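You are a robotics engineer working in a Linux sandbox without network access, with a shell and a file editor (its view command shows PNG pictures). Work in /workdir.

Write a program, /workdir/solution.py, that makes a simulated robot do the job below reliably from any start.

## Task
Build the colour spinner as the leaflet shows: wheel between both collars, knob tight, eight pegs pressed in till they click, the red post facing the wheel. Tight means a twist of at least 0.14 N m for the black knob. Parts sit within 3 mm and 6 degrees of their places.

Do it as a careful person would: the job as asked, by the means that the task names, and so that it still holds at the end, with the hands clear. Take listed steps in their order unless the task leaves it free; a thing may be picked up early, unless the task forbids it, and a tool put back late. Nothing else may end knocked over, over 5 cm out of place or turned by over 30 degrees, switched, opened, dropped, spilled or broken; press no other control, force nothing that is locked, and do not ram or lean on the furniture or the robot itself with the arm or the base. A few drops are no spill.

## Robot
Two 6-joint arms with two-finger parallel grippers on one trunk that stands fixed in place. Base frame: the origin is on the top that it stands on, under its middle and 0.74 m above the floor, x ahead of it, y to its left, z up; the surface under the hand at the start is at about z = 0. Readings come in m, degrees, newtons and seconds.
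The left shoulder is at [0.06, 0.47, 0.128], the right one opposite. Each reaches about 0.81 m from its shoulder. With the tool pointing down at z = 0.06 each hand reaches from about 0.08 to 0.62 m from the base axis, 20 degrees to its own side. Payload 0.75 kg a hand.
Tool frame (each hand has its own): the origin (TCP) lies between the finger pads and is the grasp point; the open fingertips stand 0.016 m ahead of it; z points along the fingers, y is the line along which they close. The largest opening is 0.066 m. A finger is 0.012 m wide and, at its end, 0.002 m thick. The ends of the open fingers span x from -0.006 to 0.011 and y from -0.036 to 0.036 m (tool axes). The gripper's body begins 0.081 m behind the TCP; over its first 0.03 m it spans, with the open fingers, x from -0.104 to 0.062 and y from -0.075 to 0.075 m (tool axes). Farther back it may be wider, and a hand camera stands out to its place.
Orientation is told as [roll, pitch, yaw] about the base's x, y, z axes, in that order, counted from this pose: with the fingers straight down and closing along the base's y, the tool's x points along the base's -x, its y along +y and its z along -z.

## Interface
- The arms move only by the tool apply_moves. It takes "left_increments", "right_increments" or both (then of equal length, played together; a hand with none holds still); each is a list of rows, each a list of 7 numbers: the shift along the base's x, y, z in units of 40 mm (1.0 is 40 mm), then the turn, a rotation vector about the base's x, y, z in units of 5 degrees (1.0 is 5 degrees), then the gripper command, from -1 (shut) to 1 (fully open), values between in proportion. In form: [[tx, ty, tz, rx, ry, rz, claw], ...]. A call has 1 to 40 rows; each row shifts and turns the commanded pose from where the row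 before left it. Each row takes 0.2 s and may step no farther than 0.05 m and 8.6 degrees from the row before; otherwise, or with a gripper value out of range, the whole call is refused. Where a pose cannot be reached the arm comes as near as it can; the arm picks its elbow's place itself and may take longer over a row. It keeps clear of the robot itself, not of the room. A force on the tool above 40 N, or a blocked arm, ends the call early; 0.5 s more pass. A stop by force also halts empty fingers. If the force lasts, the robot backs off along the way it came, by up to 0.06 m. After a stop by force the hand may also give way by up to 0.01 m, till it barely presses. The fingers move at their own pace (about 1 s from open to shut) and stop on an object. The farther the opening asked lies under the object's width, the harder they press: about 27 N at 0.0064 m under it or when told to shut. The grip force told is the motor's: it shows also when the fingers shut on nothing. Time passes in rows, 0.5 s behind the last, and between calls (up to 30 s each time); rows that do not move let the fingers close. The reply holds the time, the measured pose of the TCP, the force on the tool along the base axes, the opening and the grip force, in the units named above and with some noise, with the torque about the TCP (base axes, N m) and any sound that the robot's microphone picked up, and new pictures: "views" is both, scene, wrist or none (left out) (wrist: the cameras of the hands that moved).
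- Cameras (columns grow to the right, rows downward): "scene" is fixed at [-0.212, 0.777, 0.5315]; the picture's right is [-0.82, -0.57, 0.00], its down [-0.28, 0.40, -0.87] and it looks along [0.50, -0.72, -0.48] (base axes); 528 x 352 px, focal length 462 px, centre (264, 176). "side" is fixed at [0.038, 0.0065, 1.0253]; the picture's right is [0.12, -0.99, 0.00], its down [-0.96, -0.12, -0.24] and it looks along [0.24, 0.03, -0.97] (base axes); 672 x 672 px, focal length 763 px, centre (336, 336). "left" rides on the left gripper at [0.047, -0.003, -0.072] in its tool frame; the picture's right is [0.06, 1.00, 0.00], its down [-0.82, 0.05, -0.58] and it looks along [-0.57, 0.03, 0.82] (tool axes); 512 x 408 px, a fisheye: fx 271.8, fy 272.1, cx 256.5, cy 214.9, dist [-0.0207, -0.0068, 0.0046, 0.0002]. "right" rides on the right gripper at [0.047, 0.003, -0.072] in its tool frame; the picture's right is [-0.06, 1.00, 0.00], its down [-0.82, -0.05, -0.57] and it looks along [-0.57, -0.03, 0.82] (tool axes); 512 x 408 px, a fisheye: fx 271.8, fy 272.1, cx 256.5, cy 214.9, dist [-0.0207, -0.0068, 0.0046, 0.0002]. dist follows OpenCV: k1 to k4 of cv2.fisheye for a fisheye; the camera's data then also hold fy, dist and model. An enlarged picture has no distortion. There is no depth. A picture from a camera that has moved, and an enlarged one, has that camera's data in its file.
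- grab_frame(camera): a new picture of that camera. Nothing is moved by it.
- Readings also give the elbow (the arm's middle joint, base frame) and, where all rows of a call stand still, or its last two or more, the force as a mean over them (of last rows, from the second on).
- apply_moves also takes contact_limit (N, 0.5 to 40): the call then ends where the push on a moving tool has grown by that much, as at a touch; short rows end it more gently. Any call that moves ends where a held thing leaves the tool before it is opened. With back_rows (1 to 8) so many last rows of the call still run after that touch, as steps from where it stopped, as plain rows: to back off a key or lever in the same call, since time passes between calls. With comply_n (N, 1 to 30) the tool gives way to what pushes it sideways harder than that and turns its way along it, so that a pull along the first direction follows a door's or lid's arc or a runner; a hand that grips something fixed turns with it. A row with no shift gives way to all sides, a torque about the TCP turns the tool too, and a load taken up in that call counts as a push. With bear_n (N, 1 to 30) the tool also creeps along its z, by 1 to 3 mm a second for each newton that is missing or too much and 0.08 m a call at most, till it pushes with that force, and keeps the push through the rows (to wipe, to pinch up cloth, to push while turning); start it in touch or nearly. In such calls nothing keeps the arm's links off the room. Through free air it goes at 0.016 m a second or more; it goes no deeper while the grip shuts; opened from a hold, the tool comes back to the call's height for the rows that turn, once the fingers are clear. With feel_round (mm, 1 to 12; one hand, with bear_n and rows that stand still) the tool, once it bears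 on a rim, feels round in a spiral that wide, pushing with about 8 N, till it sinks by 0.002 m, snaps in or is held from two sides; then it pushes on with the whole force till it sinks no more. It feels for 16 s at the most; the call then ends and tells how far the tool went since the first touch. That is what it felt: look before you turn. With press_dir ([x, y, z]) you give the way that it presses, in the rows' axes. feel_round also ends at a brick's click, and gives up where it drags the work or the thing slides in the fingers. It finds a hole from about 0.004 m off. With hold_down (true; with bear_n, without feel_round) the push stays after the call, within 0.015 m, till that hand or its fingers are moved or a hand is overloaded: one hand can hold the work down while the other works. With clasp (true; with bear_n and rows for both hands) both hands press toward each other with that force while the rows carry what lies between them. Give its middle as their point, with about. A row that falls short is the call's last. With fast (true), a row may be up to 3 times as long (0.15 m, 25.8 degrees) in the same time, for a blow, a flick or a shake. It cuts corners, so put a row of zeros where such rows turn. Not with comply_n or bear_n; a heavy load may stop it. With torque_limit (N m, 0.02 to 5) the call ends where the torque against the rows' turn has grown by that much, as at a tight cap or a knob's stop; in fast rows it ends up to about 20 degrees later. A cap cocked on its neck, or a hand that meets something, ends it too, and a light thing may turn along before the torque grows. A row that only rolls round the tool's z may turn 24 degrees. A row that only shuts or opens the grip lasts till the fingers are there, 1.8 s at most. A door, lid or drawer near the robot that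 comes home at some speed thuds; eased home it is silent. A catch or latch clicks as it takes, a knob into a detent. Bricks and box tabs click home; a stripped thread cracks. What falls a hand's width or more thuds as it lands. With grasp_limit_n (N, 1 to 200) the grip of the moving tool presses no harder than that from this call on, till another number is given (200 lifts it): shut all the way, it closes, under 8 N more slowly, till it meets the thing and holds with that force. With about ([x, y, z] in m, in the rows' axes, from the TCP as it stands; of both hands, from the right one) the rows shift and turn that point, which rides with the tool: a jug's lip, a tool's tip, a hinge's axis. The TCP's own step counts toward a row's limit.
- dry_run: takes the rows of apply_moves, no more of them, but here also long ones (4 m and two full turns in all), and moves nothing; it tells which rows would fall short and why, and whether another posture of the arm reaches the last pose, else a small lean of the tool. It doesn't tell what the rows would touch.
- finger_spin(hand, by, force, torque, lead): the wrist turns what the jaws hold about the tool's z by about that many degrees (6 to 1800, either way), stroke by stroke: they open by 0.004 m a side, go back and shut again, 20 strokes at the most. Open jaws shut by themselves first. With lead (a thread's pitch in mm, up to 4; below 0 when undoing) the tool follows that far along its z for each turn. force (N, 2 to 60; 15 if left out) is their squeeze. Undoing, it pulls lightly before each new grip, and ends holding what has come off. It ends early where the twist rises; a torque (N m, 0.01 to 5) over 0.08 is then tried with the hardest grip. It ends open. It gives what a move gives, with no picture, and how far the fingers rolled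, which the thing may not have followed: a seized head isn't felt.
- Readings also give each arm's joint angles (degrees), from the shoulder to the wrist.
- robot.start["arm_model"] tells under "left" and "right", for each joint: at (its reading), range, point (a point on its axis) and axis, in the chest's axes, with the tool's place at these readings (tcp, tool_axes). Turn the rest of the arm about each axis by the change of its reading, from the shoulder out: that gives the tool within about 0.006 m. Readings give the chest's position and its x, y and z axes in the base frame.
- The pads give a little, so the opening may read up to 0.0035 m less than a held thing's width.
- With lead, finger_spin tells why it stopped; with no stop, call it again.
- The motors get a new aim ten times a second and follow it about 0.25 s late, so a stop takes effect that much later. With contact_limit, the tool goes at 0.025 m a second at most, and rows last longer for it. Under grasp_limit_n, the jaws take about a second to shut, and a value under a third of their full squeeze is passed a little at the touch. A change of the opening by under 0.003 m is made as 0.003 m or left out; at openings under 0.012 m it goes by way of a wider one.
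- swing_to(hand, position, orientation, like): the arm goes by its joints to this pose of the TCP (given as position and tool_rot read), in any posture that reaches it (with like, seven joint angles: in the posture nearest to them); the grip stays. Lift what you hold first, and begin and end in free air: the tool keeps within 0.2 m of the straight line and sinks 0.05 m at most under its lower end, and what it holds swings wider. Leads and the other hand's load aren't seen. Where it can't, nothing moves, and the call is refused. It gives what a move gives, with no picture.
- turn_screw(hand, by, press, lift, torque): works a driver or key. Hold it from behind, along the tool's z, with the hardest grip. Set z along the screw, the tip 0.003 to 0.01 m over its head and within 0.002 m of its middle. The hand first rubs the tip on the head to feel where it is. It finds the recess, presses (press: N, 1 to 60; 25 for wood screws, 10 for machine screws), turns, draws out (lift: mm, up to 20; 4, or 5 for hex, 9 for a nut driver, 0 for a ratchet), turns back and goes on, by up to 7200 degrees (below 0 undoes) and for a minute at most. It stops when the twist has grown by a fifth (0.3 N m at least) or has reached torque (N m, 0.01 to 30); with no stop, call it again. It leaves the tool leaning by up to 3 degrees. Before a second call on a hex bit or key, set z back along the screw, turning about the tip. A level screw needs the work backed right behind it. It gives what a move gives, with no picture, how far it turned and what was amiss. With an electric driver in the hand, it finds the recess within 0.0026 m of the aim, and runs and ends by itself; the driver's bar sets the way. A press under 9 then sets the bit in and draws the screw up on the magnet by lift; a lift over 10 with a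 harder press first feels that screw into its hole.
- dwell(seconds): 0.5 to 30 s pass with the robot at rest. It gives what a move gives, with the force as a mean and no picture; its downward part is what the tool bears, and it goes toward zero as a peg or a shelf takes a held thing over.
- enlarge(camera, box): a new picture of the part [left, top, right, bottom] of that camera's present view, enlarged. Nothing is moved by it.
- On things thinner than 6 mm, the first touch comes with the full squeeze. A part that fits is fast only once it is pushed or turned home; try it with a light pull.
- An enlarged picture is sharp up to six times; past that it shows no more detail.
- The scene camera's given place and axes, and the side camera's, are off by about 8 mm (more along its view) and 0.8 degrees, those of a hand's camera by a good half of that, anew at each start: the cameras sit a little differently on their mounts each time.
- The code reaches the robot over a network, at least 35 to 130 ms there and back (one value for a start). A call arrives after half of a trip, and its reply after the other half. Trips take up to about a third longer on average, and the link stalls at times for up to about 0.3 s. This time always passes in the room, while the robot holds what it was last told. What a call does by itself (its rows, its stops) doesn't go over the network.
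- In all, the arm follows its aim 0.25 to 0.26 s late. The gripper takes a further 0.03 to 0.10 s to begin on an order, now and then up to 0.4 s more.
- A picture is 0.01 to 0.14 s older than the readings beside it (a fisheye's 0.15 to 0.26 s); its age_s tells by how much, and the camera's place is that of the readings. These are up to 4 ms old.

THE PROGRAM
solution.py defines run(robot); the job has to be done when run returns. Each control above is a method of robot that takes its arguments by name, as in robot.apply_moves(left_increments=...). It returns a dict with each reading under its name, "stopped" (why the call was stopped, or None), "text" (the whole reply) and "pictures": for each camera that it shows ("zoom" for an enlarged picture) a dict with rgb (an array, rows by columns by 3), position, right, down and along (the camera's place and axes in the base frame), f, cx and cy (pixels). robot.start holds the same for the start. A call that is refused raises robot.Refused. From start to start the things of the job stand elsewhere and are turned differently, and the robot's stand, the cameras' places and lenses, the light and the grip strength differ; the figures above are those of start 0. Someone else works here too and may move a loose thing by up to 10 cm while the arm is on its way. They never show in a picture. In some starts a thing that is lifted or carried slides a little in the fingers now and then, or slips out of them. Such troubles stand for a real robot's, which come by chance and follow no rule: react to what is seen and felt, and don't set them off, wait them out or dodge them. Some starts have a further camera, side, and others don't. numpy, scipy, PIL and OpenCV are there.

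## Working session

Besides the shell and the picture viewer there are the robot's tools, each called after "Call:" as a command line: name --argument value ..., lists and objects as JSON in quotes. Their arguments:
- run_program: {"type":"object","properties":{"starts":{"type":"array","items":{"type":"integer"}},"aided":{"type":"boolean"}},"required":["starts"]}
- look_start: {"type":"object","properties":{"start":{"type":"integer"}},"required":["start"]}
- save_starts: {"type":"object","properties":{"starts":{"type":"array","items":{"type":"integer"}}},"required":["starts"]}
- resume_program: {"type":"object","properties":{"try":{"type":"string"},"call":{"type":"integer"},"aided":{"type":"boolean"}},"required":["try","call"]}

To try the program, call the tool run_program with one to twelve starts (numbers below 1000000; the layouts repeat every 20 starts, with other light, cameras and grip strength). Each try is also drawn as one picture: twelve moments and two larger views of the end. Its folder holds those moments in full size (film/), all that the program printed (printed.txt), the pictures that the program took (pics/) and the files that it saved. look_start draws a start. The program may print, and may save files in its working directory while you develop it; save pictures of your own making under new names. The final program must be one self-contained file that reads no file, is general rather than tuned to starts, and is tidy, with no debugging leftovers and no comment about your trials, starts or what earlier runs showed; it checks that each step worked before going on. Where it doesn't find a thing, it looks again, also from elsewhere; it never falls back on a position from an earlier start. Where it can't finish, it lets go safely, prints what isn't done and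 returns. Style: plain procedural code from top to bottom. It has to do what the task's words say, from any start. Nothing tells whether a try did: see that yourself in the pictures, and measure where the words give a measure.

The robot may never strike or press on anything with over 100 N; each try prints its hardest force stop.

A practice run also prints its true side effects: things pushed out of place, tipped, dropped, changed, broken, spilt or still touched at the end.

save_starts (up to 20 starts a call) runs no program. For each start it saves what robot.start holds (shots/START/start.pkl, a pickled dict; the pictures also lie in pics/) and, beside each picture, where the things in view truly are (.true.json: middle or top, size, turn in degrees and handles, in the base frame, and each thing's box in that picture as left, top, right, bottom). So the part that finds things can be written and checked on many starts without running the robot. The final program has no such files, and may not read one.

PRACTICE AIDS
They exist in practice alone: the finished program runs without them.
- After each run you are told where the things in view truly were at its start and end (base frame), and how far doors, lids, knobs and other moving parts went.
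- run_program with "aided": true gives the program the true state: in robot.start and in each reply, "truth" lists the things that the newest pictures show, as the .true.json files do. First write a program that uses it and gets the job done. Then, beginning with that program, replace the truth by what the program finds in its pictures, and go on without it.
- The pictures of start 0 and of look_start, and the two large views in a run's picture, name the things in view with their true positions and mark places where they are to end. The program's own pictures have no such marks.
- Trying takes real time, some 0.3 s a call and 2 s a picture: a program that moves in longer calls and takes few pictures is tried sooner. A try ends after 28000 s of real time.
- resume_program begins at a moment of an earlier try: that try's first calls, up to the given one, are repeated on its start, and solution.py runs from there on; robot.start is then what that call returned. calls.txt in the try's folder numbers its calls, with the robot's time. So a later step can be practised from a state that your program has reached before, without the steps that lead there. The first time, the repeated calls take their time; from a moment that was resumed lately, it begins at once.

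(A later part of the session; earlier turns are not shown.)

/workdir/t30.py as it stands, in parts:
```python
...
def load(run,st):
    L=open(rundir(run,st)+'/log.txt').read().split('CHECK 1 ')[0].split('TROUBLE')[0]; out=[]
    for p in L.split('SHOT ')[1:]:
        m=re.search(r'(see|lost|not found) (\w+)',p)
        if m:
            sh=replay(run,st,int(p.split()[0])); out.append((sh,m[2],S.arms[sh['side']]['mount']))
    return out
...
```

Call:
run_program --starts '[224,225,226,227,228,229,230,231,238,240]'

```text
start 224: the program ran to its end; ended at 1062 s after 409 calls; force stops 0; side effects: none; picture: runs/035_start224/film.png
truly, at the start (base frame, m): spindle base middle [0.251, 0.137, 0.046], turned 21.0 degrees; brass collar middle [0.34, -0.103, 0.02], turned -90.0 degrees; colour wheel middle [0.299, 0.394, 0.022], turned -92.0 degrees; brass collar middle [0.335, -0.15, 0.02], turned 127.0 degrees; red marker post middle [0.358, -0.046, 0.045], turned 180.0 degrees; black knob middle [0.34, -0.215, 0.028], turned -90.0 degrees; white peg middle [0.28, -0.065, 0.02], turned -90.0 degrees; white peg middle [0.28, -0.11, 0.02], turned -90.0 degrees; white peg middle [0.28, -0.155, 0.02], turned -90.0 degrees; white peg middle [0.28, -0.2, 0.02], turned -90.0 degrees; white peg middle [0.232, -0.066, 0.02], turned -90.0 degrees; white peg middle [0.232, -0.111, 0.02], turned -90.0 degrees; white peg middle [0.232, -0.156, 0.02], turned -90.0 degrees; white peg middle [0.232, -0.201, 0.02], turned -90.0 degrees; colour spinner leaflet middle [0.57, 0.101, 0.133], turned -86.0 degrees; peg board middle [0.29, -0.133, 0.007], turned -90.0 degrees
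truly, at the end (base frame, m): spindle base middle [0.251, 0.137, 0.046], turned 21.0 degrees; brass collar middle [0.237, 0.131, 0.074], turned -104.0 degrees; colour wheel middle [0.237, 0.131, 0.052], turned 159.0 degrees; brass collar middle [0.237, 0.132, 0.03], turned -116.0 degrees; red marker post middle [0.321, 0.165, 0.049], turned 21.0 degrees; black knob middle [0.237, 0.131, 0.095], turned 14.0 degrees; white peg middle [0.212, 0.067, 0.052], turned -83.0 degrees; white peg middle [0.301, 0.106, 0.052], turned 8.0 degrees; white peg middle [0.262, 0.196, 0.052], turned 126.0 degrees; white peg middle [0.173, 0.157, 0.052], turned -156.0 degrees; white peg middle [0.265, 0.068, 0.052], turned 33.0 degrees; white peg middle [0.3, 0.159, 0.052], turned 53.0 degrees; white peg middle [0.209, 0.195, 0.052], turned 142.0 degrees; white peg middle [0.174, 0.104, 0.052], turned -143.0 degrees; wheel tray middle [0.299, 0.394, 0.007], turned -92.0 degrees; peg board middle [0.292, -0.135, 0.007], turned -90.0 degrees
The colour spinner is built.

start 225: the program ran to its end; ended at 13 s after 23 calls; force stops 0; side effects: none; picture: runs/035_start225/film.png
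truly, at the start (base frame, m): spindle base middle [0.277, 0.11, 0.046], turned 175.0 degrees; brass collar middle [0.294, -0.104, 0.02], turned -95.0 degrees; colour wheel middle [0.27, 0.413, 0.022], turned -99.0 degrees; brass collar middle [0.289, -0.158, 0.02], turned -95.0 degrees; red marker post middle [0.316, -0.049, 0.045], turned 175.0 degrees; black knob middle [0.284, -0.216, 0.028], turned -95.0 degrees; white peg middle [0.237, -0.062, 0.02], turned -95.0 degrees; white peg middle [0.233, -0.107, 0.02], turned -95.0 degrees; white peg middle [0.229, -0.152, 0.02], turned -95.0 degrees; white peg middle [0.226, -0.196, 0.02], turned -95.0 degrees; white peg middle [0.189, -0.058, 0.02], turned -95.0 degrees; white peg middle [0.186, -0.103, 0.02], turned -95.0 degrees; white peg middle [0.182, -0.147, 0.02], turned -95.0 degrees; white peg middle [0.178, -0.192, 0.02], turned -95.0 degrees; colour spinner leaflet middle [0.535, 0.103, 0.133], turned -86.0 degrees; peg board middle [0.241, -0.13, 0.007], turned -95.0 degrees
truly, at the end (base frame, m): spindle base middle [0.277, 0.11, 0.046], turned 175.0 degrees; brass collar middle [0.294, -0.104, 0.02], turned -95.0 degrees; colour wheel middle [0.27, 0.413, 0.022], turned -99.0 degrees; brass collar middle [0.289, -0.158, 0.02], turned -95.0 degrees; red marker post middle [0.316, -0.049, 0.045], turned 175.0 degrees; black knob middle [0.284, -0.216, 0.028], turned -95.0 degrees; white peg middle [0.237, -0.062, 0.02], turned -95.0 degrees; white peg middle [0.233, -0.107, 0.02], turned -95.0 degrees; white peg middle [0.229, -0.152, 0.02], turned -95.0 degrees; white peg middle [0.226, -0.196, 0.02], turned -95.0 degrees; white peg middle [0.189, -0.058, 0.02], turned -95.0 degrees; white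 peg middle [0.186, -0.103, 0.02], turned -95.0 degrees; white peg middle [0.182, -0.147, 0.02], turned -95.0 degrees; white peg middle [0.178, -0.192, 0.02], turned -95.0 degrees; colour spinner leaflet middle [0.535, 0.103, 0.133], turned -86.0 degrees; peg board middle [0.241, -0.13, 0.007], turned -95.0 degrees
Trouble: it found no way there; nothing moved.
Trouble: it found no way there; nothing moved.
Trouble: it found no way there; nothing moved.
Trouble: it found no way there; nothing moved.
Trouble: it found no way there; nothing moved.
Trouble: it found no way there; nothing moved.
Trouble: it found no way there; nothing moved.
Trouble: it found no way there; nothing moved.
Trouble: it found no way there; nothing moved.
Trouble: it found no way there; nothing moved.
Trouble: it found no way there; nothing moved.
Trouble: it found no way there; nothing moved.
Not done: finding the parts, the lower collar, the wheel, the upper collar, the knob, peg 1, peg 2, peg 3, peg 4, peg 5, peg 6, peg 7, peg 8, the red post.

start 226: the program ran to its end; ended at 1240 s after 421 calls; force stops 0; side effects: none; picture: runs/035_start226/film.png
truly, at the start (base frame, m): spindle base middle [0.239, 0.123, 0.046], turned 156.0 degrees; brass collar middle [0.34, -0.103, 0.02], turned -90.0 degrees; colour wheel middle [0.307, 0.433, 0.022], turned -83.0 degrees; brass collar middle [0.327, -0.163, 0.02], turned -13.0 degrees; red marker post middle [0.358, -0.046, 0.045], turned -180.0 degrees; black knob middle [0.34, -0.215, 0.028], turned -90.0 degrees; white peg middle [0.28, -0.065, 0.02], turned -90.0 degrees; white peg middle [0.28, -0.11, 0.02], turned -90.0 degrees; white peg middle [0.28, -0.155, 0.02], turned -90.0 degrees; white peg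 middle [0.28, -0.2, 0.02], turned -90.0 degrees; white peg middle [0.232, -0.065, 0.02], turned -90.0 degrees; white peg middle [0.232, -0.11, 0.02], turned -90.0 degrees; white peg middle [0.232, -0.155, 0.02], turned -90.0 degrees; white peg middle [0.232, -0.2, 0.02], turned -90.0 degrees; peg board middle [0.29, -0.133, 0.007], turned -90.0 degrees; colour spinner leaflet middle [0.584, 0.166, 0.133], turned -92.0 degrees
truly, at the end (base frame, m): spindle base middle [0.239, 0.124, 0.046], turned 157.0 degrees; brass collar middle [0.253, 0.119, 0.074], turned -52.0 degrees; colour wheel middle [0.253, 0.119, 0.052], turned -157.0 degrees; brass collar middle [0.253, 0.119, 0.03], turned 114.0 degrees; red marker post middle [0.17, 0.154, 0.049], turned 157.0 degrees; black knob middle [0.253, 0.118, 0.095], turned -36.0 degrees; white peg middle [0.228, 0.055, 0.052], turned -67.0 degrees; white peg middle [0.317, 0.093, 0.052], turned 23.0 degrees; white peg middle [0.279, 0.183, 0.052], turned 110.0 degrees; white peg middle [0.189, 0.144, 0.052], turned -172.0 degrees; white peg middle [0.281, 0.056, 0.052], turned -38.0 degrees; white peg middle [0.317, 0.146, 0.052], turned 37.0 degrees; white peg middle [0.226, 0.182, 0.052], turned 157.0 degrees; white peg middle [0.19, 0.092, 0.052], turned -80.0 degrees; wheel tray middle [0.307, 0.433, 0.007], turned -83.0 degrees; peg board middle [0.289, -0.135, 0.007], turned -90.0 degrees
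Trouble: the collar is not where it was.
Trouble: no loose collar is to be found within reach.
Trouble: no loose collar is to be found within reach.
The colour spinner is built.

start 227: the program ran to its end; ended at 1010 s after 372 calls; force stops 0; side effects: none; picture: runs/035_start227/film.png
truly, at the start (base frame, m): spindle base middle [0.271, 0.132, 0.046], turned -87.0 degrees; brass collar middle [0.33, -0.099, 0.02], turned -86.0 degrees; colour wheel middle [0.311, 0.392, 0.022], turned -104.0 degrees; brass collar middle [0.334, -0.152, 0.02], turned -86.0 degrees; red marker post middle [0.344, -0.04, 0.045], turned -176.0 degrees; black knob middle [0.338, -0.21, 0.028], turned -86.0 degrees; white peg middle [0.268, -0.065, 0.02], turned -86.0 degrees; white peg middle [0.271, -0.11, 0.02], turned -86.0 degrees; white peg middle [0.274, -0.155, 0.02], turned -86.0 degrees; white peg middle [0.277, -0.2, 0.02], turned -86.0 degrees; white peg middle [0.22, -0.068, 0.02], turned -86.0 degrees; white peg middle [0.223, -0.113, 0.02], turned -86.0 degrees; white peg middle [0.226, -0.158, 0.02], turned -86.0 degrees; white peg middle [0.229, -0.203, 0.02], turned -86.0 degrees; colour spinner leaflet middle [0.586, 0.134, 0.133], turned -81.0 degrees; peg board middle [0.282, -0.132, 0.007], turned -86.0 degrees
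truly, at the end (base frame, m): spindle base middle [0.271, 0.132, 0.046], turned -87.0 degrees; brass collar middle [0.27, 0.147, 0.074], turned 172.0 degrees; colour wheel middle [0.27, 0.147, 0.052], turned 151.0 degrees; brass collar middle [0.27, 0.147, 0.03], turned -167.0 degrees; red marker post middle [0.274, 0.056, 0.049], turned -87.0 degrees; black knob middle [0.27, 0.147, 0.095], turned -25.0 degrees; white peg middle [0.236, 0.087, 0.052], turned -58.0 degrees; white peg middle [0.33, 0.113, 0.052], turned 19.0 degrees; white peg middle [0.304, 0.207, 0.052], turned 124.0 degrees; white peg middle [0.21, 0.181, 0.052], turned -160.0 degrees; white peg middle [0.288, 0.08, 0.052], turned -25.0 degrees; white peg middle [0.336, 0.165, 0.052], turned 63.0 degrees; white peg middle [0.251, 0.213, 0.052], turned 154.0 degrees; white peg middle [0.203, 0.128, 0.052], turned -162.0 degrees; wheel tray middle [0.311, 0.392, 0.007], turned -104.0 degrees; peg board middle [0.281, -0.132, 0.007], turned -86.0 degrees
The colour spinner is built.

start 228: the program ran to its end; ended at 996 s after 371 calls; force stops 0; side effects: none; picture: runs/035_start228/film.png
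truly, at the start (base frame, m): spindle base middle [0.311, 0.12, 0.046], turned -171.0 degrees; brass collar middle [0.351, -0.093, 0.02], turned -52.0 degrees; colour wheel middle [0.314, 0.36, 0.022], turned -89.0 degrees; brass collar middle [0.34, -0.157, 0.02], turned -90.0 degrees; red marker post middle [0.358, -0.046, 0.045], turned 180.0 degrees; black knob middle [0.34, -0.215, 0.028], turned -90.0 degrees; white peg middle [0.28, -0.065, 0.02], turned -90.0 degrees; white peg middle [0.28, -0.11, 0.02], turned -90.0 degrees; white peg middle [0.28, -0.155, 0.02], turned -90.0 degrees; white peg middle [0.28, -0.201, 0.02], turned -90.0 degrees; white peg middle [0.232, -0.066, 0.02], turned -90.0 degrees; white peg middle [0.232, -0.111, 0.02], turned -90.0 degrees; white peg middle [0.232, -0.156, 0.02], turned -90.0 degrees; white peg middle [0.232, -0.201, 0.02], turned -90.0 degrees; colour spinner leaflet middle [0.572, 0.114, 0.133], turned -96.0 degrees; peg board middle [0.29, -0.133, 0.007], turned -90.0 degrees
truly, at the end (base frame, m): spindle base middle [0.309, 0.119, 0.046], turned -171.0 degrees; brass collar middle [0.324, 0.121, 0.074], turned -116.0 degrees; colour wheel middle [0.324, 0.121, 0.052], turned -161.0 degrees; brass collar middle [0.325, 0.121, 0.03], turned -46.0 degrees; red marker post middle [0.234, 0.107, 0.049], turned -171.0 degrees; black knob middle [0.324, 0.121, 0.095], turned -19.0 degrees; white peg middle [0.295, 0.059, 0.052], turned -86.0 degrees; white peg middle [0.387, 0.092, 0.052], turned 3.0 degrees; white peg middle [0.354, 0.184, 0.052], turned 108.0 degrees; white peg middle [0.262, 0.151, 0.052], turned -177.0 degrees; white peg middle [0.347, 0.056, 0.052], turned -58.0 degrees; white peg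 middle [0.39, 0.144, 0.052], turned 47.0 degrees; white peg middle [0.302, 0.187, 0.052], turned 153.0 degrees; white peg middle [0.259, 0.098, 0.052], turned -119.0 degrees; wheel tray middle [0.314, 0.36, 0.007], turned -89.0 degrees; peg board middle [0.291, -0.133, 0.007], turned -90.0 degrees
The colour spinner is built.

start 229: the program ran to its end; ended at 1041 s after 375 calls; force stops 0; side effects: none; picture: runs/035_start229/film.png
truly, at the start (base frame, m): spindle base middle [0.312, 0.131, 0.046], turned 173.0 degrees; brass collar middle [0.34, -0.103, 0.02], turned -90.0 degrees; colour wheel middle [0.341, 0.408, 0.022], turned -96.0 degrees; brass collar middle [0.34, -0.157, 0.02], turned -90.0 degrees; red marker post middle [0.358, -0.046, 0.045], turned -180.0 degrees; black knob middle [0.321, -0.224, 0.028], turned -63.0 degrees; white peg middle [0.28, -0.065, 0.02], turned -90.0 degrees; white peg middle [0.28, -0.11, 0.02], turned -90.0 degrees; white peg middle [0.28, -0.155, 0.02], turned -90.0 degrees; white peg middle [0.28, -0.2, 0.02], turned -90.0 degrees; white peg middle [0.232, -0.065, 0.02], turned -90.0 degrees; white peg middle [0.232, -0.11, 0.02], turned -90.0 degrees; white peg middle [0.232, -0.155, 0.02], turned -90.0 degrees; white peg middle [0.232, -0.2, 0.02], turned -90.0 degrees; peg board middle [0.29, -0.133, 0.007], turned -90.0 degrees; colour spinner leaflet middle [0.574, 0.249, 0.133], turned -91.0 degrees
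truly, at the end (base frame, m): spindle base middle [0.312, 0.131, 0.046], turned 173.0 degrees; brass collar middle [0.327, 0.129, 0.074], turned -110.0 degrees; colour wheel middle [0.327, 0.129, 0.052], turned 153.0 degrees; brass collar middle [0.327, 0.129, 0.03], turned 20.0 degrees; red marker post middle [0.237, 0.14, 0.049], turned 173.0 degrees; black knob middle [0.327, 0.129, 0.095], turned -37.0 degrees; white peg middle [0.295, 0.068, 0.052], turned -88.0 degrees; white peg middle [0.388, 0.098, 0.052], turned 2.0 degrees; white peg middle [0.358, 0.191, 0.052], turned 92.0 degrees; white peg middle [0.265, 0.161, 0.052], turned -148.0 degrees; white peg middle [0.348, 0.064, 0.052], turned -43.0 degrees; white peg middle [0.392, 0.151, 0.052], turned 47.0 degrees; white peg middle [0.306, 0.195, 0.052], turned 152.0 degrees; white peg middle [0.261, 0.108, 0.052], turned -115.0 degrees; wheel tray middle [0.341, 0.408, 0.007], turned -96.0 degrees; peg board middle [0.289, -0.145, 0.007], turned -90.0 degrees
The colour spinner is built.

start 230: the program ran to its end; ended at 917 s after 357 calls; force stops 0; side effects: none; picture: runs/035_start230/film.png
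truly, at the start (base frame, m): spindle base middle [0.264, 0.026, 0.046], turned -93.0 degrees; brass collar middle [0.34, -0.203, 0.02], turned -90.0 degrees; colour wheel middle [0.305, 0.306, 0.022], turned -95.0 degrees; brass collar middle [0.34, -0.257, 0.02], turned -90.0 degrees; red marker post middle [0.358, -0.146, 0.045], turned -180.0 degrees; black knob middle [0.34, -0.315, 0.028], turned -90.0 degrees; white peg middle [0.28, -0.165, 0.02], turned -90.0 degrees; white peg middle [0.28, -0.21, 0.02], turned -90.0 degrees; white peg middle [0.28, -0.255, 0.02], turned -90.0 degrees; white peg middle [0.28, -0.3, 0.02], turned -90.0 degrees; white peg middle [0.232, -0.165, 0.02], turned -90.0 degrees; white peg middle [0.232, -0.21, 0.02], turned -90.0 degrees; white peg middle [0.232, -0.255, 0.02], turned -90.0 degrees; white peg middle [0.232, -0.3, 0.02], turned -90.0 degrees; red t-shirt middle [0.344, 0.576, 0.05], its own corners (two of the hem, then the upper outer ends) [[0.301, 0.478, 0.006], [0.319, 0.51, 0.005], [0.384, 0.48, 0.034], [0.369, 0.48, 0.008]], the middle of its top edge [0.366, 0.635, 0.083], 12% lying open; washing basket middle [0.35, 0.58, 0.043], turned -180.0 degrees
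truly, at the end (base frame, m): spindle base middle [0.264, 0.029, 0.046], turned -93.0 degrees; brass collar middle [0.265, 0.045, 0.074], turned -97.0 degrees; colour wheel middle [0.265, 0.045, 0.052], turned -154.0 degrees; brass collar middle [0.265, 0.044, 0.03], turned -14.0 degrees; red marker post middle [0.261, -0.046, 0.049], turned -93.0 degrees; black knob middle [0.265, 0.044, 0.095], turned -52.0 degrees; white peg middle [0.243, -0.021, 0.052], turned -67.0 degrees; white peg middle [0.33, 0.022, 0.052], turned 25.0 degrees; white peg middle [0.287, 0.11, 0.052], turned 115.0 degrees; white peg middle [0.234, 0.107, 0.052], turned 160.0 degrees; white peg middle [0.295, -0.017, 0.052], turned -36.0 degrees; white peg middle [0.327, 0.075, 0.052], turned 55.0 degrees; white peg middle [0.199, 0.067, 0.052], turned -155.0 degrees; white peg middle [0.203, 0.014, 0.052], turned 9.0 degrees; peg board middle [0.29, -0.235, 0.007], turned -90.0 degrees; wheel tray middle [0.305, 0.306, 0.007], turned -95.0 degrees
Trouble: the wheel is not where it was.
The colour spinner is built.

start 231: the program ran to its end; ended at 998 s after 365 calls; force stops 0; side effects: none; picture: runs/035_start231/film.png
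truly, at the start (base frame, m): spindle base middle [0.29, 0.139, 0.046], turned 159.0 degrees; brass collar middle [0.34, -0.103, 0.02], turned -90.0 degrees; colour wheel middle [0.296, 0.415, 0.022], turned -109.0 degrees; brass collar middle [0.34, -0.157, 0.02], turned -90.0 degrees; red marker post middle [0.358, -0.046, 0.045], turned -180.0 degrees; black knob middle [0.34, -0.215, 0.028], turned -90.0 degrees; white peg middle [0.28, -0.065, 0.02], turned -90.0 degrees; white peg middle [0.28, -0.11, 0.02], turned -90.0 degrees; white peg middle [0.28, -0.155, 0.02], turned -90.0 degrees; white peg middle [0.28, -0.2, 0.02], turned -90.0 degrees; white peg middle [0.232, -0.065, 0.02], turned -90.0 degrees; white peg middle [0.232, -0.11, 0.02], turned -90.0 degrees; white peg middle [0.232, -0.155, 0.02], turned -90.0 degrees; white peg middle [0.232, -0.2, 0.02], turned -90.0 degrees; peg board middle [0.29, -0.133, 0.007], turned -90.0 degrees; colour spinner leaflet middle [0.593, 0.132, 0.133], turned -85.0 degrees
truly, at the end (base frame, m): spindle base middle [0.291, 0.14, 0.046], turned 159.0 degrees; brass collar middle [0.306, 0.135, 0.074], turned -106.0 degrees; colour wheel middle [0.306, 0.135, 0.052], turned 156.0 degrees; brass collar middle [0.306, 0.135, 0.03], turned 25.0 degrees; red marker post middle [0.221, 0.167, 0.049], turned 159.0 degrees; black knob middle [0.305, 0.134, 0.095], turned 19.0 degrees; white peg middle [0.277, 0.072, 0.052], turned -85.0 degrees; white peg middle [0.369, 0.107, 0.052], turned 6.0 degrees; white peg middle [0.334, 0.198, 0.052], turned 95.0 degrees; white peg middle [0.243, 0.163, 0.052], turned -144.0 degrees; white peg middle [0.33, 0.07, 0.052], turned -40.0 degrees; white peg middle [0.37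, 0.159, 0.052], turned 51.0 degrees; white peg middle [0.281, 0.199, 0.052], turned 141.0 degrees; white peg middle [0.241, 0.11, 0.052], turned -115.0 degrees; wheel tray middle [0.296, 0.415, 0.007], turned -109.0 degrees; peg board middle [0.29, -0.134, 0.007], turned -90.0 degrees
The colour spinner is built.

start 238: the program ran to its end; ended at 1160 s after 435 calls; force stops 0; side effects: none; picture: runs/035_start238/film.png
truly, at the start (base frame, m): spindle base middle [0.326, 0.15, 0.046], turned -92.0 degrees; brass collar middle [0.34, -0.103, 0.02], turned -90.0 degrees; colour wheel middle [0.334, 0.41, 0.022], turned -76.0 degrees; brass collar middle [0.322, -0.154, 0.02], turned -93.0 degrees; red marker post middle [0.358, -0.046, 0.045], turned -180.0 degrees; black knob middle [0.324, -0.233, 0.028], turned -33.0 degrees; white peg middle [0.28, -0.065, 0.02], turned -90.0 degrees; white peg middle [0.28, -0.11, 0.02], turned -90.0 degrees; white peg middle [0.28, -0.155, 0.02], turned -90.0 degrees; white peg middle [0.28, -0.2, 0.02], turned -90.0 degrees; white peg middle [0.232, -0.065, 0.02], turned -90.0 degrees; white peg middle [0.232, -0.11, 0.02], turned -90.0 degrees; white peg middle [0.232, -0.155, 0.02], turned -90.0 degrees; white peg middle [0.232, -0.2, 0.02], turned -90.0 degrees; peg board middle [0.29, -0.133, 0.007], turned -90.0 degrees; colour spinner leaflet middle [0.598, 0.006, 0.133], turned -90.0 degrees
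truly, at the end (base frame, m): spindle base middle [0.325, 0.156, 0.046], turned -91.0 degrees; brass collar middle [0.325, 0.172, 0.074], turned 144.0 degrees; colour wheel middle [0.325, 0.171, 0.052], turned -157.0 degrees; brass collar middle [0.325, 0.171, 0.03], turned -119.0 degrees; red marker post middle [0.322, 0.08, 0.049], turned -91.0 degrees; black knob middle [0.325, 0.171, 0.095], turned 65.0 degrees; white peg middle [0.299, 0.107, 0.052], turned -37.0 degrees; white peg middle [0.389, 0.146, 0.052], turned 54.0 degrees; white peg middle [0.351, 0.236, 0.052], turned 52.0 degrees; white peg middle [0.261, 0.197, 0.052], turned -114.0 degrees; white peg middle [0.352, 0.108, 0.052], turned -69.0 degrees; white peg middle [0.388, 0.199, 0.052], turned 7.0 degrees; white peg middle [0.298, 0.235, 0.052], turned 97.0 degrees; white peg middle [0.262, 0.144, 0.052], turned 171.0 degrees; wheel tray middle [0.334, 0.41, 0.007], turned -76.0 degrees; peg board middle [0.289, -0.135, 0.007], turned -90.0 degrees
Trouble: the part does not go over the spindle.
The colour spinner is built.

start 240: the program ran to its end; ended at 1016 s after 389 calls; force stops 0; side effects: none; picture: runs/035_start240/film.png
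truly, at the start (base frame, m): spindle base middle [0.295, 0.139, 0.046], turned -93.0 degrees; brass collar middle [0.34, -0.103, 0.02], turned -90.0 degrees; colour wheel middle [0.321, 0.407, 0.022], turned -99.0 degrees; brass collar middle [0.34, -0.157, 0.02], turned -90.0 degrees; red marker post middle [0.358, -0.046, 0.045], turned 180.0 degrees; black knob middle [0.352, -0.219, 0.028], turned -45.0 degrees; white peg middle [0.28, -0.065, 0.02], turned -90.0 degrees; white peg middle [0.28, -0.11, 0.02], turned -90.0 degrees; white peg middle [0.28, -0.156, 0.02], turned -90.0 degrees; white peg middle [0.28, -0.2, 0.02], turned -90.0 degrees; white peg middle [0.232, -0.066, 0.02], turned -90.0 degrees; white peg middle [0.232, -0.111, 0.02], turned -90.0 degrees; white peg middle [0.232, -0.156, 0.02], turned -90.0 degrees; white peg middle [0.232, -0.201, 0.02], turned -90.0 degrees; peg board middle [0.29, -0.133, 0.007], turned -90.0 degrees; colour spinner leaflet middle [0.586, 0.203, 0.133], turned -84.0 degrees
truly, at the end (base frame, m): spindle base middle [0.295, 0.14, 0.046], turned -93.0 degrees; brass collar middle [0.296, 0.155, 0.074], turned -105.0 degrees; colour wheel middle [0.296, 0.155, 0.052], turned 153.0 degrees; brass collar middle [0.296, 0.155, 0.03], turned 59.0 degrees; red marker post middle [0.292, 0.064, 0.049], turned -93.0 degrees; black knob middle [0.296, 0.155, 0.095], turned 23.0 degrees; white peg middle [0.265, 0.094, 0.052], turned -89.0 degrees; white peg middle [0.358, 0.124, 0.052], turned 3.0 degrees; white peg middle [0.327, 0.217, 0.052], turned 123.0 degrees; white peg middle [0.235, 0.186, 0.052], turned -131.0 degrees; white peg middle [0.318, 0.089, 0.052], turned -42.0 degrees; white peg middle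 [0.362, 0.177, 0.052], turned 63.0 degrees; white peg middle [0.275, 0.221, 0.052], turned 168.0 degrees; white peg middle [0.231, 0.134, 0.052], turned -130.0 degrees; wheel tray middle [0.321, 0.407, 0.007], turned -99.0 degrees; peg board middle [0.292, -0.135, 0.007], turned -90.0 degrees
The colour spinner is built.
```

```bash
cd /workdir && cat runs/035_start225/calls.txt | cut -c1-200 | head -30; ls runs/035_start225/pics | head
```

```text
1 1.2 s apply_moves
2 2.5 s apply_moves
3 3.7 s apply_moves
4 4.9 s apply_moves
5 6.1 s apply_moves
6 7.3 s apply_moves
7 8.5 s apply_moves
8 9.8 s apply_moves
9 11.0 s apply_moves
10 12.2 s apply_moves
11 13.4 s apply_moves
000_left.json
000_left.png
000_right.json
000_right.png
000_scene.json
000_scene.png
000_side.json
000_side.png
```

Call:
save_starts --starts '[225,226]'

```text
shots/225: start.pkl, pics/000_scene.true.json, pics/000_right.true.json, pics/000_left.true.json, pics/000_side.true.json
shots/226: start.pkl, pics/000_scene.true.json, pics/000_right.true.json, pics/000_left.true.json, pics/000_side.true.json
```

View /workdir/runs/035_start225/film.png

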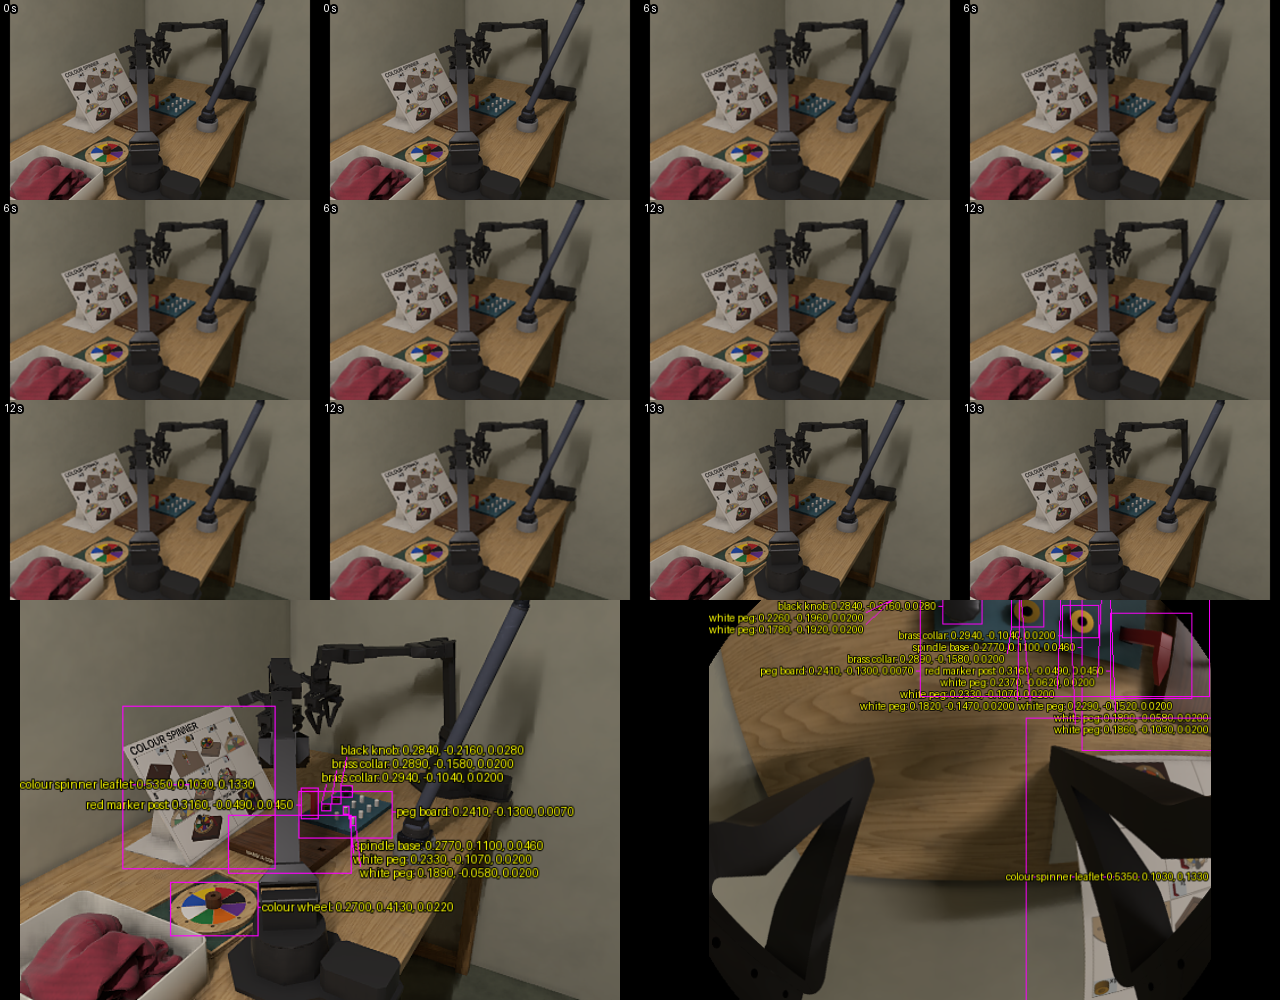

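```bash
cd /workdir && python3 - <<'EOF'
import pickle,glob,numpy as np
np.set_printoptions(precision=3,suppress=True,linewidth=200)
for f in sorted(glob.glob('shots/*/start.pkl'),key=lambda f:int(f.split('/')[1])):
    s=pickle.load(open(f,'rb'))
    print(f.split('/')[1],np.array(s['left_position']),s['left_tool_rot'],s['left_joint angles'],'|',np.array(s['right_position']),s['right_joint angles'])
EOF
```

```text
0 [0.34  0.094 0.214] [1.1, 0.8, -0.3] [53.3, 23.9, 0.0, 59.3, 0.0, 98.2, 53.0] | [ 0.336 -0.249  0.274] [38.6, 0.2, 0.0, 81.0, 0.1, 99.9, 38.4]
1 [0.35  0.044 0.214] [1.2, 0.8, -0.4] [55.8, 38.6, 0.0, 34.3, 0.0, 108.6, 55.4] | [ 0.274 -0.224  0.3  ] [48.9, -4.2, 0.0, 81.1, 0.0, 104.3, 48.7]
2 [0.34  0.093 0.216] [1.1, 0.8, -0.4] [53.4, 24.0, 0.0, 58.8, 0.1, 98.5, 52.9] | [ 0.357 -0.216  0.217] [40.5, 6.8, 0.0, 83.6, 0.0, 90.8, 40.1]
3 [0.349 0.045 0.214] [1.1, 0.8, -0.4] [55.8, 38.1, 0.0, 35.0, 0.1, 108.3, 55.3] | [ 0.36  -0.21   0.217] [40.9, 8.2, 0.0, 81.8, 0.0, 91.3, 40.5]
4 [0.337 0.1   0.216] [1.0, 0.7, -0.3] [53.1, 22.2, 0.0, 61.7, 0.0, 97.4, 52.8] | [ 0.404 -0.316  0.243] [24.1, 4.1, 0.0, 82.0, 0.0, 94.9, 23.9]
5 [0.349 0.044 0.215] [1.1, 0.8, -0.5] [55.8, 38.2, 0.0, 34.9, 0.1, 108.3, 55.3] | [ 0.294 -0.197  0.303] [49.3, 2.6, 0.0, 72.4, 0.2, 106.1, 49.0]
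6 [0.349 0.05  0.215] [1.2, 0.9, -0.4] [55.4, 36.1, 0.0, 38.6, 0.1, 106.7, 55.0] | [ 0.278 -0.218  0.305] [49.0, -2.6, 0.0, 78.3, 0.0, 105.4, 48.7]
7 [0.35  0.045 0.214] [1.1, 0.8, -0.3] [55.8, 38.1, 0.0, 35.3, 0.1, 108.0, 55.4] | [ 0.307 -0.174  0.244] [50.2, 6.1, 0.0, 79.5, -0.1, 95.7, 50.3]
8 [0.339 0.095 0.215] [1.1, 0.8, -0.4] [53.3, 23.7, 0.0, 59.5, 0.1, 98.3, 52.9] | [ 0.306 -0.177  0.274] [49.9, 6.1, 0.0, 73.7, 0.1, 101.4, 49.5]
9 [0.279 0.076 0.275] [1.1, 0.6, -0.2] [60.9, 22.3, 0.0, 49.8, 0.1, 109.1, 60.6] | [ 0.359 -0.272  0.265] [33.6, 0.9, 0.0, 82.0, -0.1, 98.1, 33.5]
10 [0.395 0.469 0.232] [0.1, 1.1, 0.0] [0.3, -3.9, 0.0, 93.8, -0.1, 91.2, 0.2] | [ 0.27  -0.368  0.239] [25.8, -23.2, 0.0, 110.9, 0.1, 93.2, 25.6]
11 [0.334 0.115 0.216] [1.0, 0.8, -0.3] [52.4, 19.0, 0.0, 66.6, 0.0, 95.7, 52.0] | [ 0.34  -0.243  0.271] [39.0, 1.5, 0.0, 80.0, 0.0, 99.7, 38.7]
12 [0.348 0.053 0.214] [1.1, 0.8, -0.4] [55.3, 35.0, 0.0, 40.7, 0.1, 105.7, 54.8] | [ 0.287 -0.207  0.307] [49.2, 0.4, 0.0, 74.3, 0.0, 106.4, 48.8]
13 [0.278 0.079 0.27 ] [1.1, 0.6, -0.3] [60.9, 21.2, 0.0, 52.6, 0.0, 107.4, 60.5] | [ 0.39  -0.322  0.216] [24.2, 1.2, 0.0, 90.8, 0.0, 89.2, 23.8]
14 [0.394 0.469 0.202] [0.1, 1.2, 0.0] [0.3, -3.7, 0.0, 99.4, -0.1, 85.5, 0.2] | [ 0.269 -0.322  0.346] [35.4, -14.8, 0.0, 82.7, 0.0, 113.1, 35.3]
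15 [0.343 0.08  0.214] [1.1, 0.8, -0.4] [54.1, 27.4, 0.0, 53.7, 0.0, 100.3, 53.6] | [ 0.302 -0.183  0.251] [49.9, 4.0, 0.0, 80.8, 0.0, 96.3, 49.5]
16 [0.344 0.074 0.215] [1.1, 0.8, -0.4] [54.3, 28.8, 0.0, 51.1, 0.0, 101.5, 53.9] | [ 0.356 -0.303  0.283] [29.5, -2.1, 0.0, 82.0, 0.0, 101.2, 29.3]
17 [0.338 0.103 0.241] [1.1, 0.8, -0.2] [52.8, 22.8, 0.0, 55.8, 0.0, 102.7, 52.6] | [ 0.298 -0.191  0.28 ] [49.5, 2.9, 0.0, 76.7, 0.1, 101.5, 49.2]
18 [0.345 0.07  0.214] [1.1, 0.9, -0.4] [54.5, 30.0, 0.0, 49.4, 0.1, 102.1, 54.0] | [ 0.296 -0.192  0.257] [49.6, 2.0, 0.0, 82.2, 0.2, 97.0, 49.2]
19 [0.346 0.063 0.215] [1.1, 0.8, -0.4] [54.8, 31.9, 0.0, 46.0, 0.1, 103.6, 54.4] | [ 0.349 -0.228  0.217] [39.9, 4.1, 0.0, 87.1, 0.1, 90.0, 39.5]
225 [0.351 0.029 0.215] [1.1, 0.8, -0.5] [56.6, 47.6, 0.0, 17.2, 0.1, 116.6, 56.0] | [ 0.358 -0.213  0.217] [40.6, 7.4, 0.0, 82.8, 0.2, 91.0, 40.2]
226 [0.344 0.079 0.215] [1.1, 0.8, -0.4] [54.0, 27.7, 0.0, 52.9, 0.1, 100.8, 53.6] | [ 0.368 -0.257  0.218] [34.7, 3.5, 0.0, 87.7, 0.1, 89.8, 34.5]
```

```bash
cd /workdir && ls runs/035_start226/pics/*.png | head -90 | xargs -n1 basename | tr '\n' ' '; cat mont.py; sed -n 1,70p runs/035_start226/calls.txt | tr '\n' ';' | cut -c1-1800
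```

```text
000_left.png 000_right.png 000_scene.png 000_side.png 003_right.png 004_right.png 006_right.png 007_left.png 009_left.png 010_left.png 012_left.png 013_left.png 015_left.png 016_left.png 019_right.png 021_right.png 022_right.png 024_right.png 025_right.png 028_right.png 029_right.png 031_right.png 032_right.png 039_right.png 042_left.png 043_left.png 045_left.png 046_left.png 049_left.png 053_right.png 056_right.png 058_right.png 066_left.png 067_left.png 070_right.png 071_right.png 073_right.png 078_right.png 079_right.png 081_right.png 082_right.png 084_right.png 087_left.png 089_right.png 091_right.png 092_right.png 094_right.png 095_right.png 098_left.png 100_right.png 103_right.png 106_left.png 107_left.png 108_left.png 113_right.png 114_right.png 116_right.png 118_left.png 121_right.png 122_right.png 123_right.png 125_right.png 127_left.png 128_left.png 131_right.png 132_right.png 133_right.png 136_right.png 138_left.png 139_left.png 144_right.png 145_right.png 146_right.png 148_right.png 149_right.png 151_right.png 152_right.png 153_right.png 154_right.png 160_right.png 162_left.png 164_right.png 165_right.png 167_right.png 168_right.png 169_right.png 171_right.png 172_right.png 173_right.png 179_left.png import sys,cv2,numpy as np
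def mont(files,out,cols=3,size=None,labels=True):
    ims=[cv2.imread(f) if isinstance(f,str) else f for f in files]
    if size: ims=[cv2.resize(i,(size,int(size*i.shape[0]/i.shape[1])),interpolation=cv2.INTER_AREA if size<i.shape[1] else cv2.INTER_CUBIC) for i in ims]
    H=max(i.shape[0] for i in ims);W=max(i.shape[1] for i in ims)
    rows=(len(ims)+cols-1)//cols
    o=np.zeros((rows*H,cols*W,3),np.uint8)
    for k,i in enumerate(ims):
        i=i.copy()
        if labels and isinstance(files[k],str): cv2.putText(i,files[k].split('/')[-1][:-4],(3,14),0,0.5,(0,255,255),1)
        o[k//cols*H:k//cols*H+i.shape[0],k%cols*W:k%cols*W+i.shape[1]]=i
    cv2.imwrite(out,o)
if __name__=='__main__':
    mont(sys.argv[4:],sys.argv[1],int(sys.argv[2]),int(sys.argv[3]) or None)
1 0.9 s swing_to;2 1.7 s swing_to;3 4.0 s apply_moves;4 6.7 s apply_moves;5 10.8 s apply_moves;6 14.1 s apply_moves;7 17.5 s apply_moves;8 21.7 s apply_moves;9 25.4 s apply_moves;10 27.4 s apply_moves;11 30.9 s apply_moves;12 34.5 s apply_moves;13 37.2 s apply_moves;14 39.7 s apply_moves;15 43.6 s apply_moves;16 48.6 s apply_moves;17 50.9 s apply_moves;18 53.6 s apply_moves;19 55.6 s apply_moves;20 58.5 s apply_moves;21 62.3 s apply_moves;22 64.8 s apply_moves;23 67.3 s apply_moves;24 69.4 s apply_moves;25 72.7 s apply_moves;26 74.3 s apply_moves;27 76.3 s apply_moves;28 78.8 s apply_moves;29 82.1 s apply_moves;30 85.6 s apply_moves;31 89.3 s apply_moves;32 92.5 s apply_moves;33 95.3 s apply_moves;34 97.4 s apply_moves;35 100.2 s apply_moves;36 103.6 s apply_moves;37 107.2 s apply_moves;38 108.5 s apply_moves;39 110.4 s apply_moves;40 111.6 s apply_moves;41 113.5 s apply_moves;42 114.7 s apply_moves;43 116.6 s apply_moves;44 119.2 s apply_moves;45 120.9 s apply_moves;46 123.9 s apply_moves;47 126.8 s apply_moves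;48 128.4 s apply_moves;49 131.5 s apply_moves;50 134.2 s apply_moves;51 138.1 s apply_moves;52 143.1 s apply_moves;53 148.2 s apply_moves;54 149.4 s apply_moves;55 150.9 s apply_moves;56 153.7 s apply_moves;57 156.4 s apply_moves;58 161.3 s apply_moves;59 168.8 s apply_moves;60 174.9 s apply_moves;61 182.4 s apply_moves;62 187.1 s apply_moves;63 190.6 s apply_moves;64 194.5 s apply_moves;65 197.3 s apply_moves;66 204.7 s apply_moves;67 211.2 s apply_moves;68 219.0 s apply_moves;69 224.2 s apply_moves;70 225.6 s apply_moves;
```

```bash
cd /workdir && P=runs/035_start226/pics; python3 mont.py v/a.png 4 384 $P/021_right.png $P/056_right.png $P/058_right.png $P/066_left.png $P/067_left.png $P/070_right.png $P/071_right.png $P/073_right.png $P/078_right.png $P/079_right.png $P/081_right.png $P/082_right.png $P/084_right.png $P/087_left.png $P/089_right.png $P/091_right.png; python3 mont.py v/b.png 4 384 $P/092_right.png $P/094_right.png $P/095_right.png $P/098_left.png $P/100_right.png $P/103_right.png $P/106_left.png $P/107_left.png $P/108_left.png $P/113_right.png $P/114_right.png $P/116_right.png $P/118_left.png $P/121_right.png $P/122_right.png $P/123_right.png
```

```text
(no output)
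```

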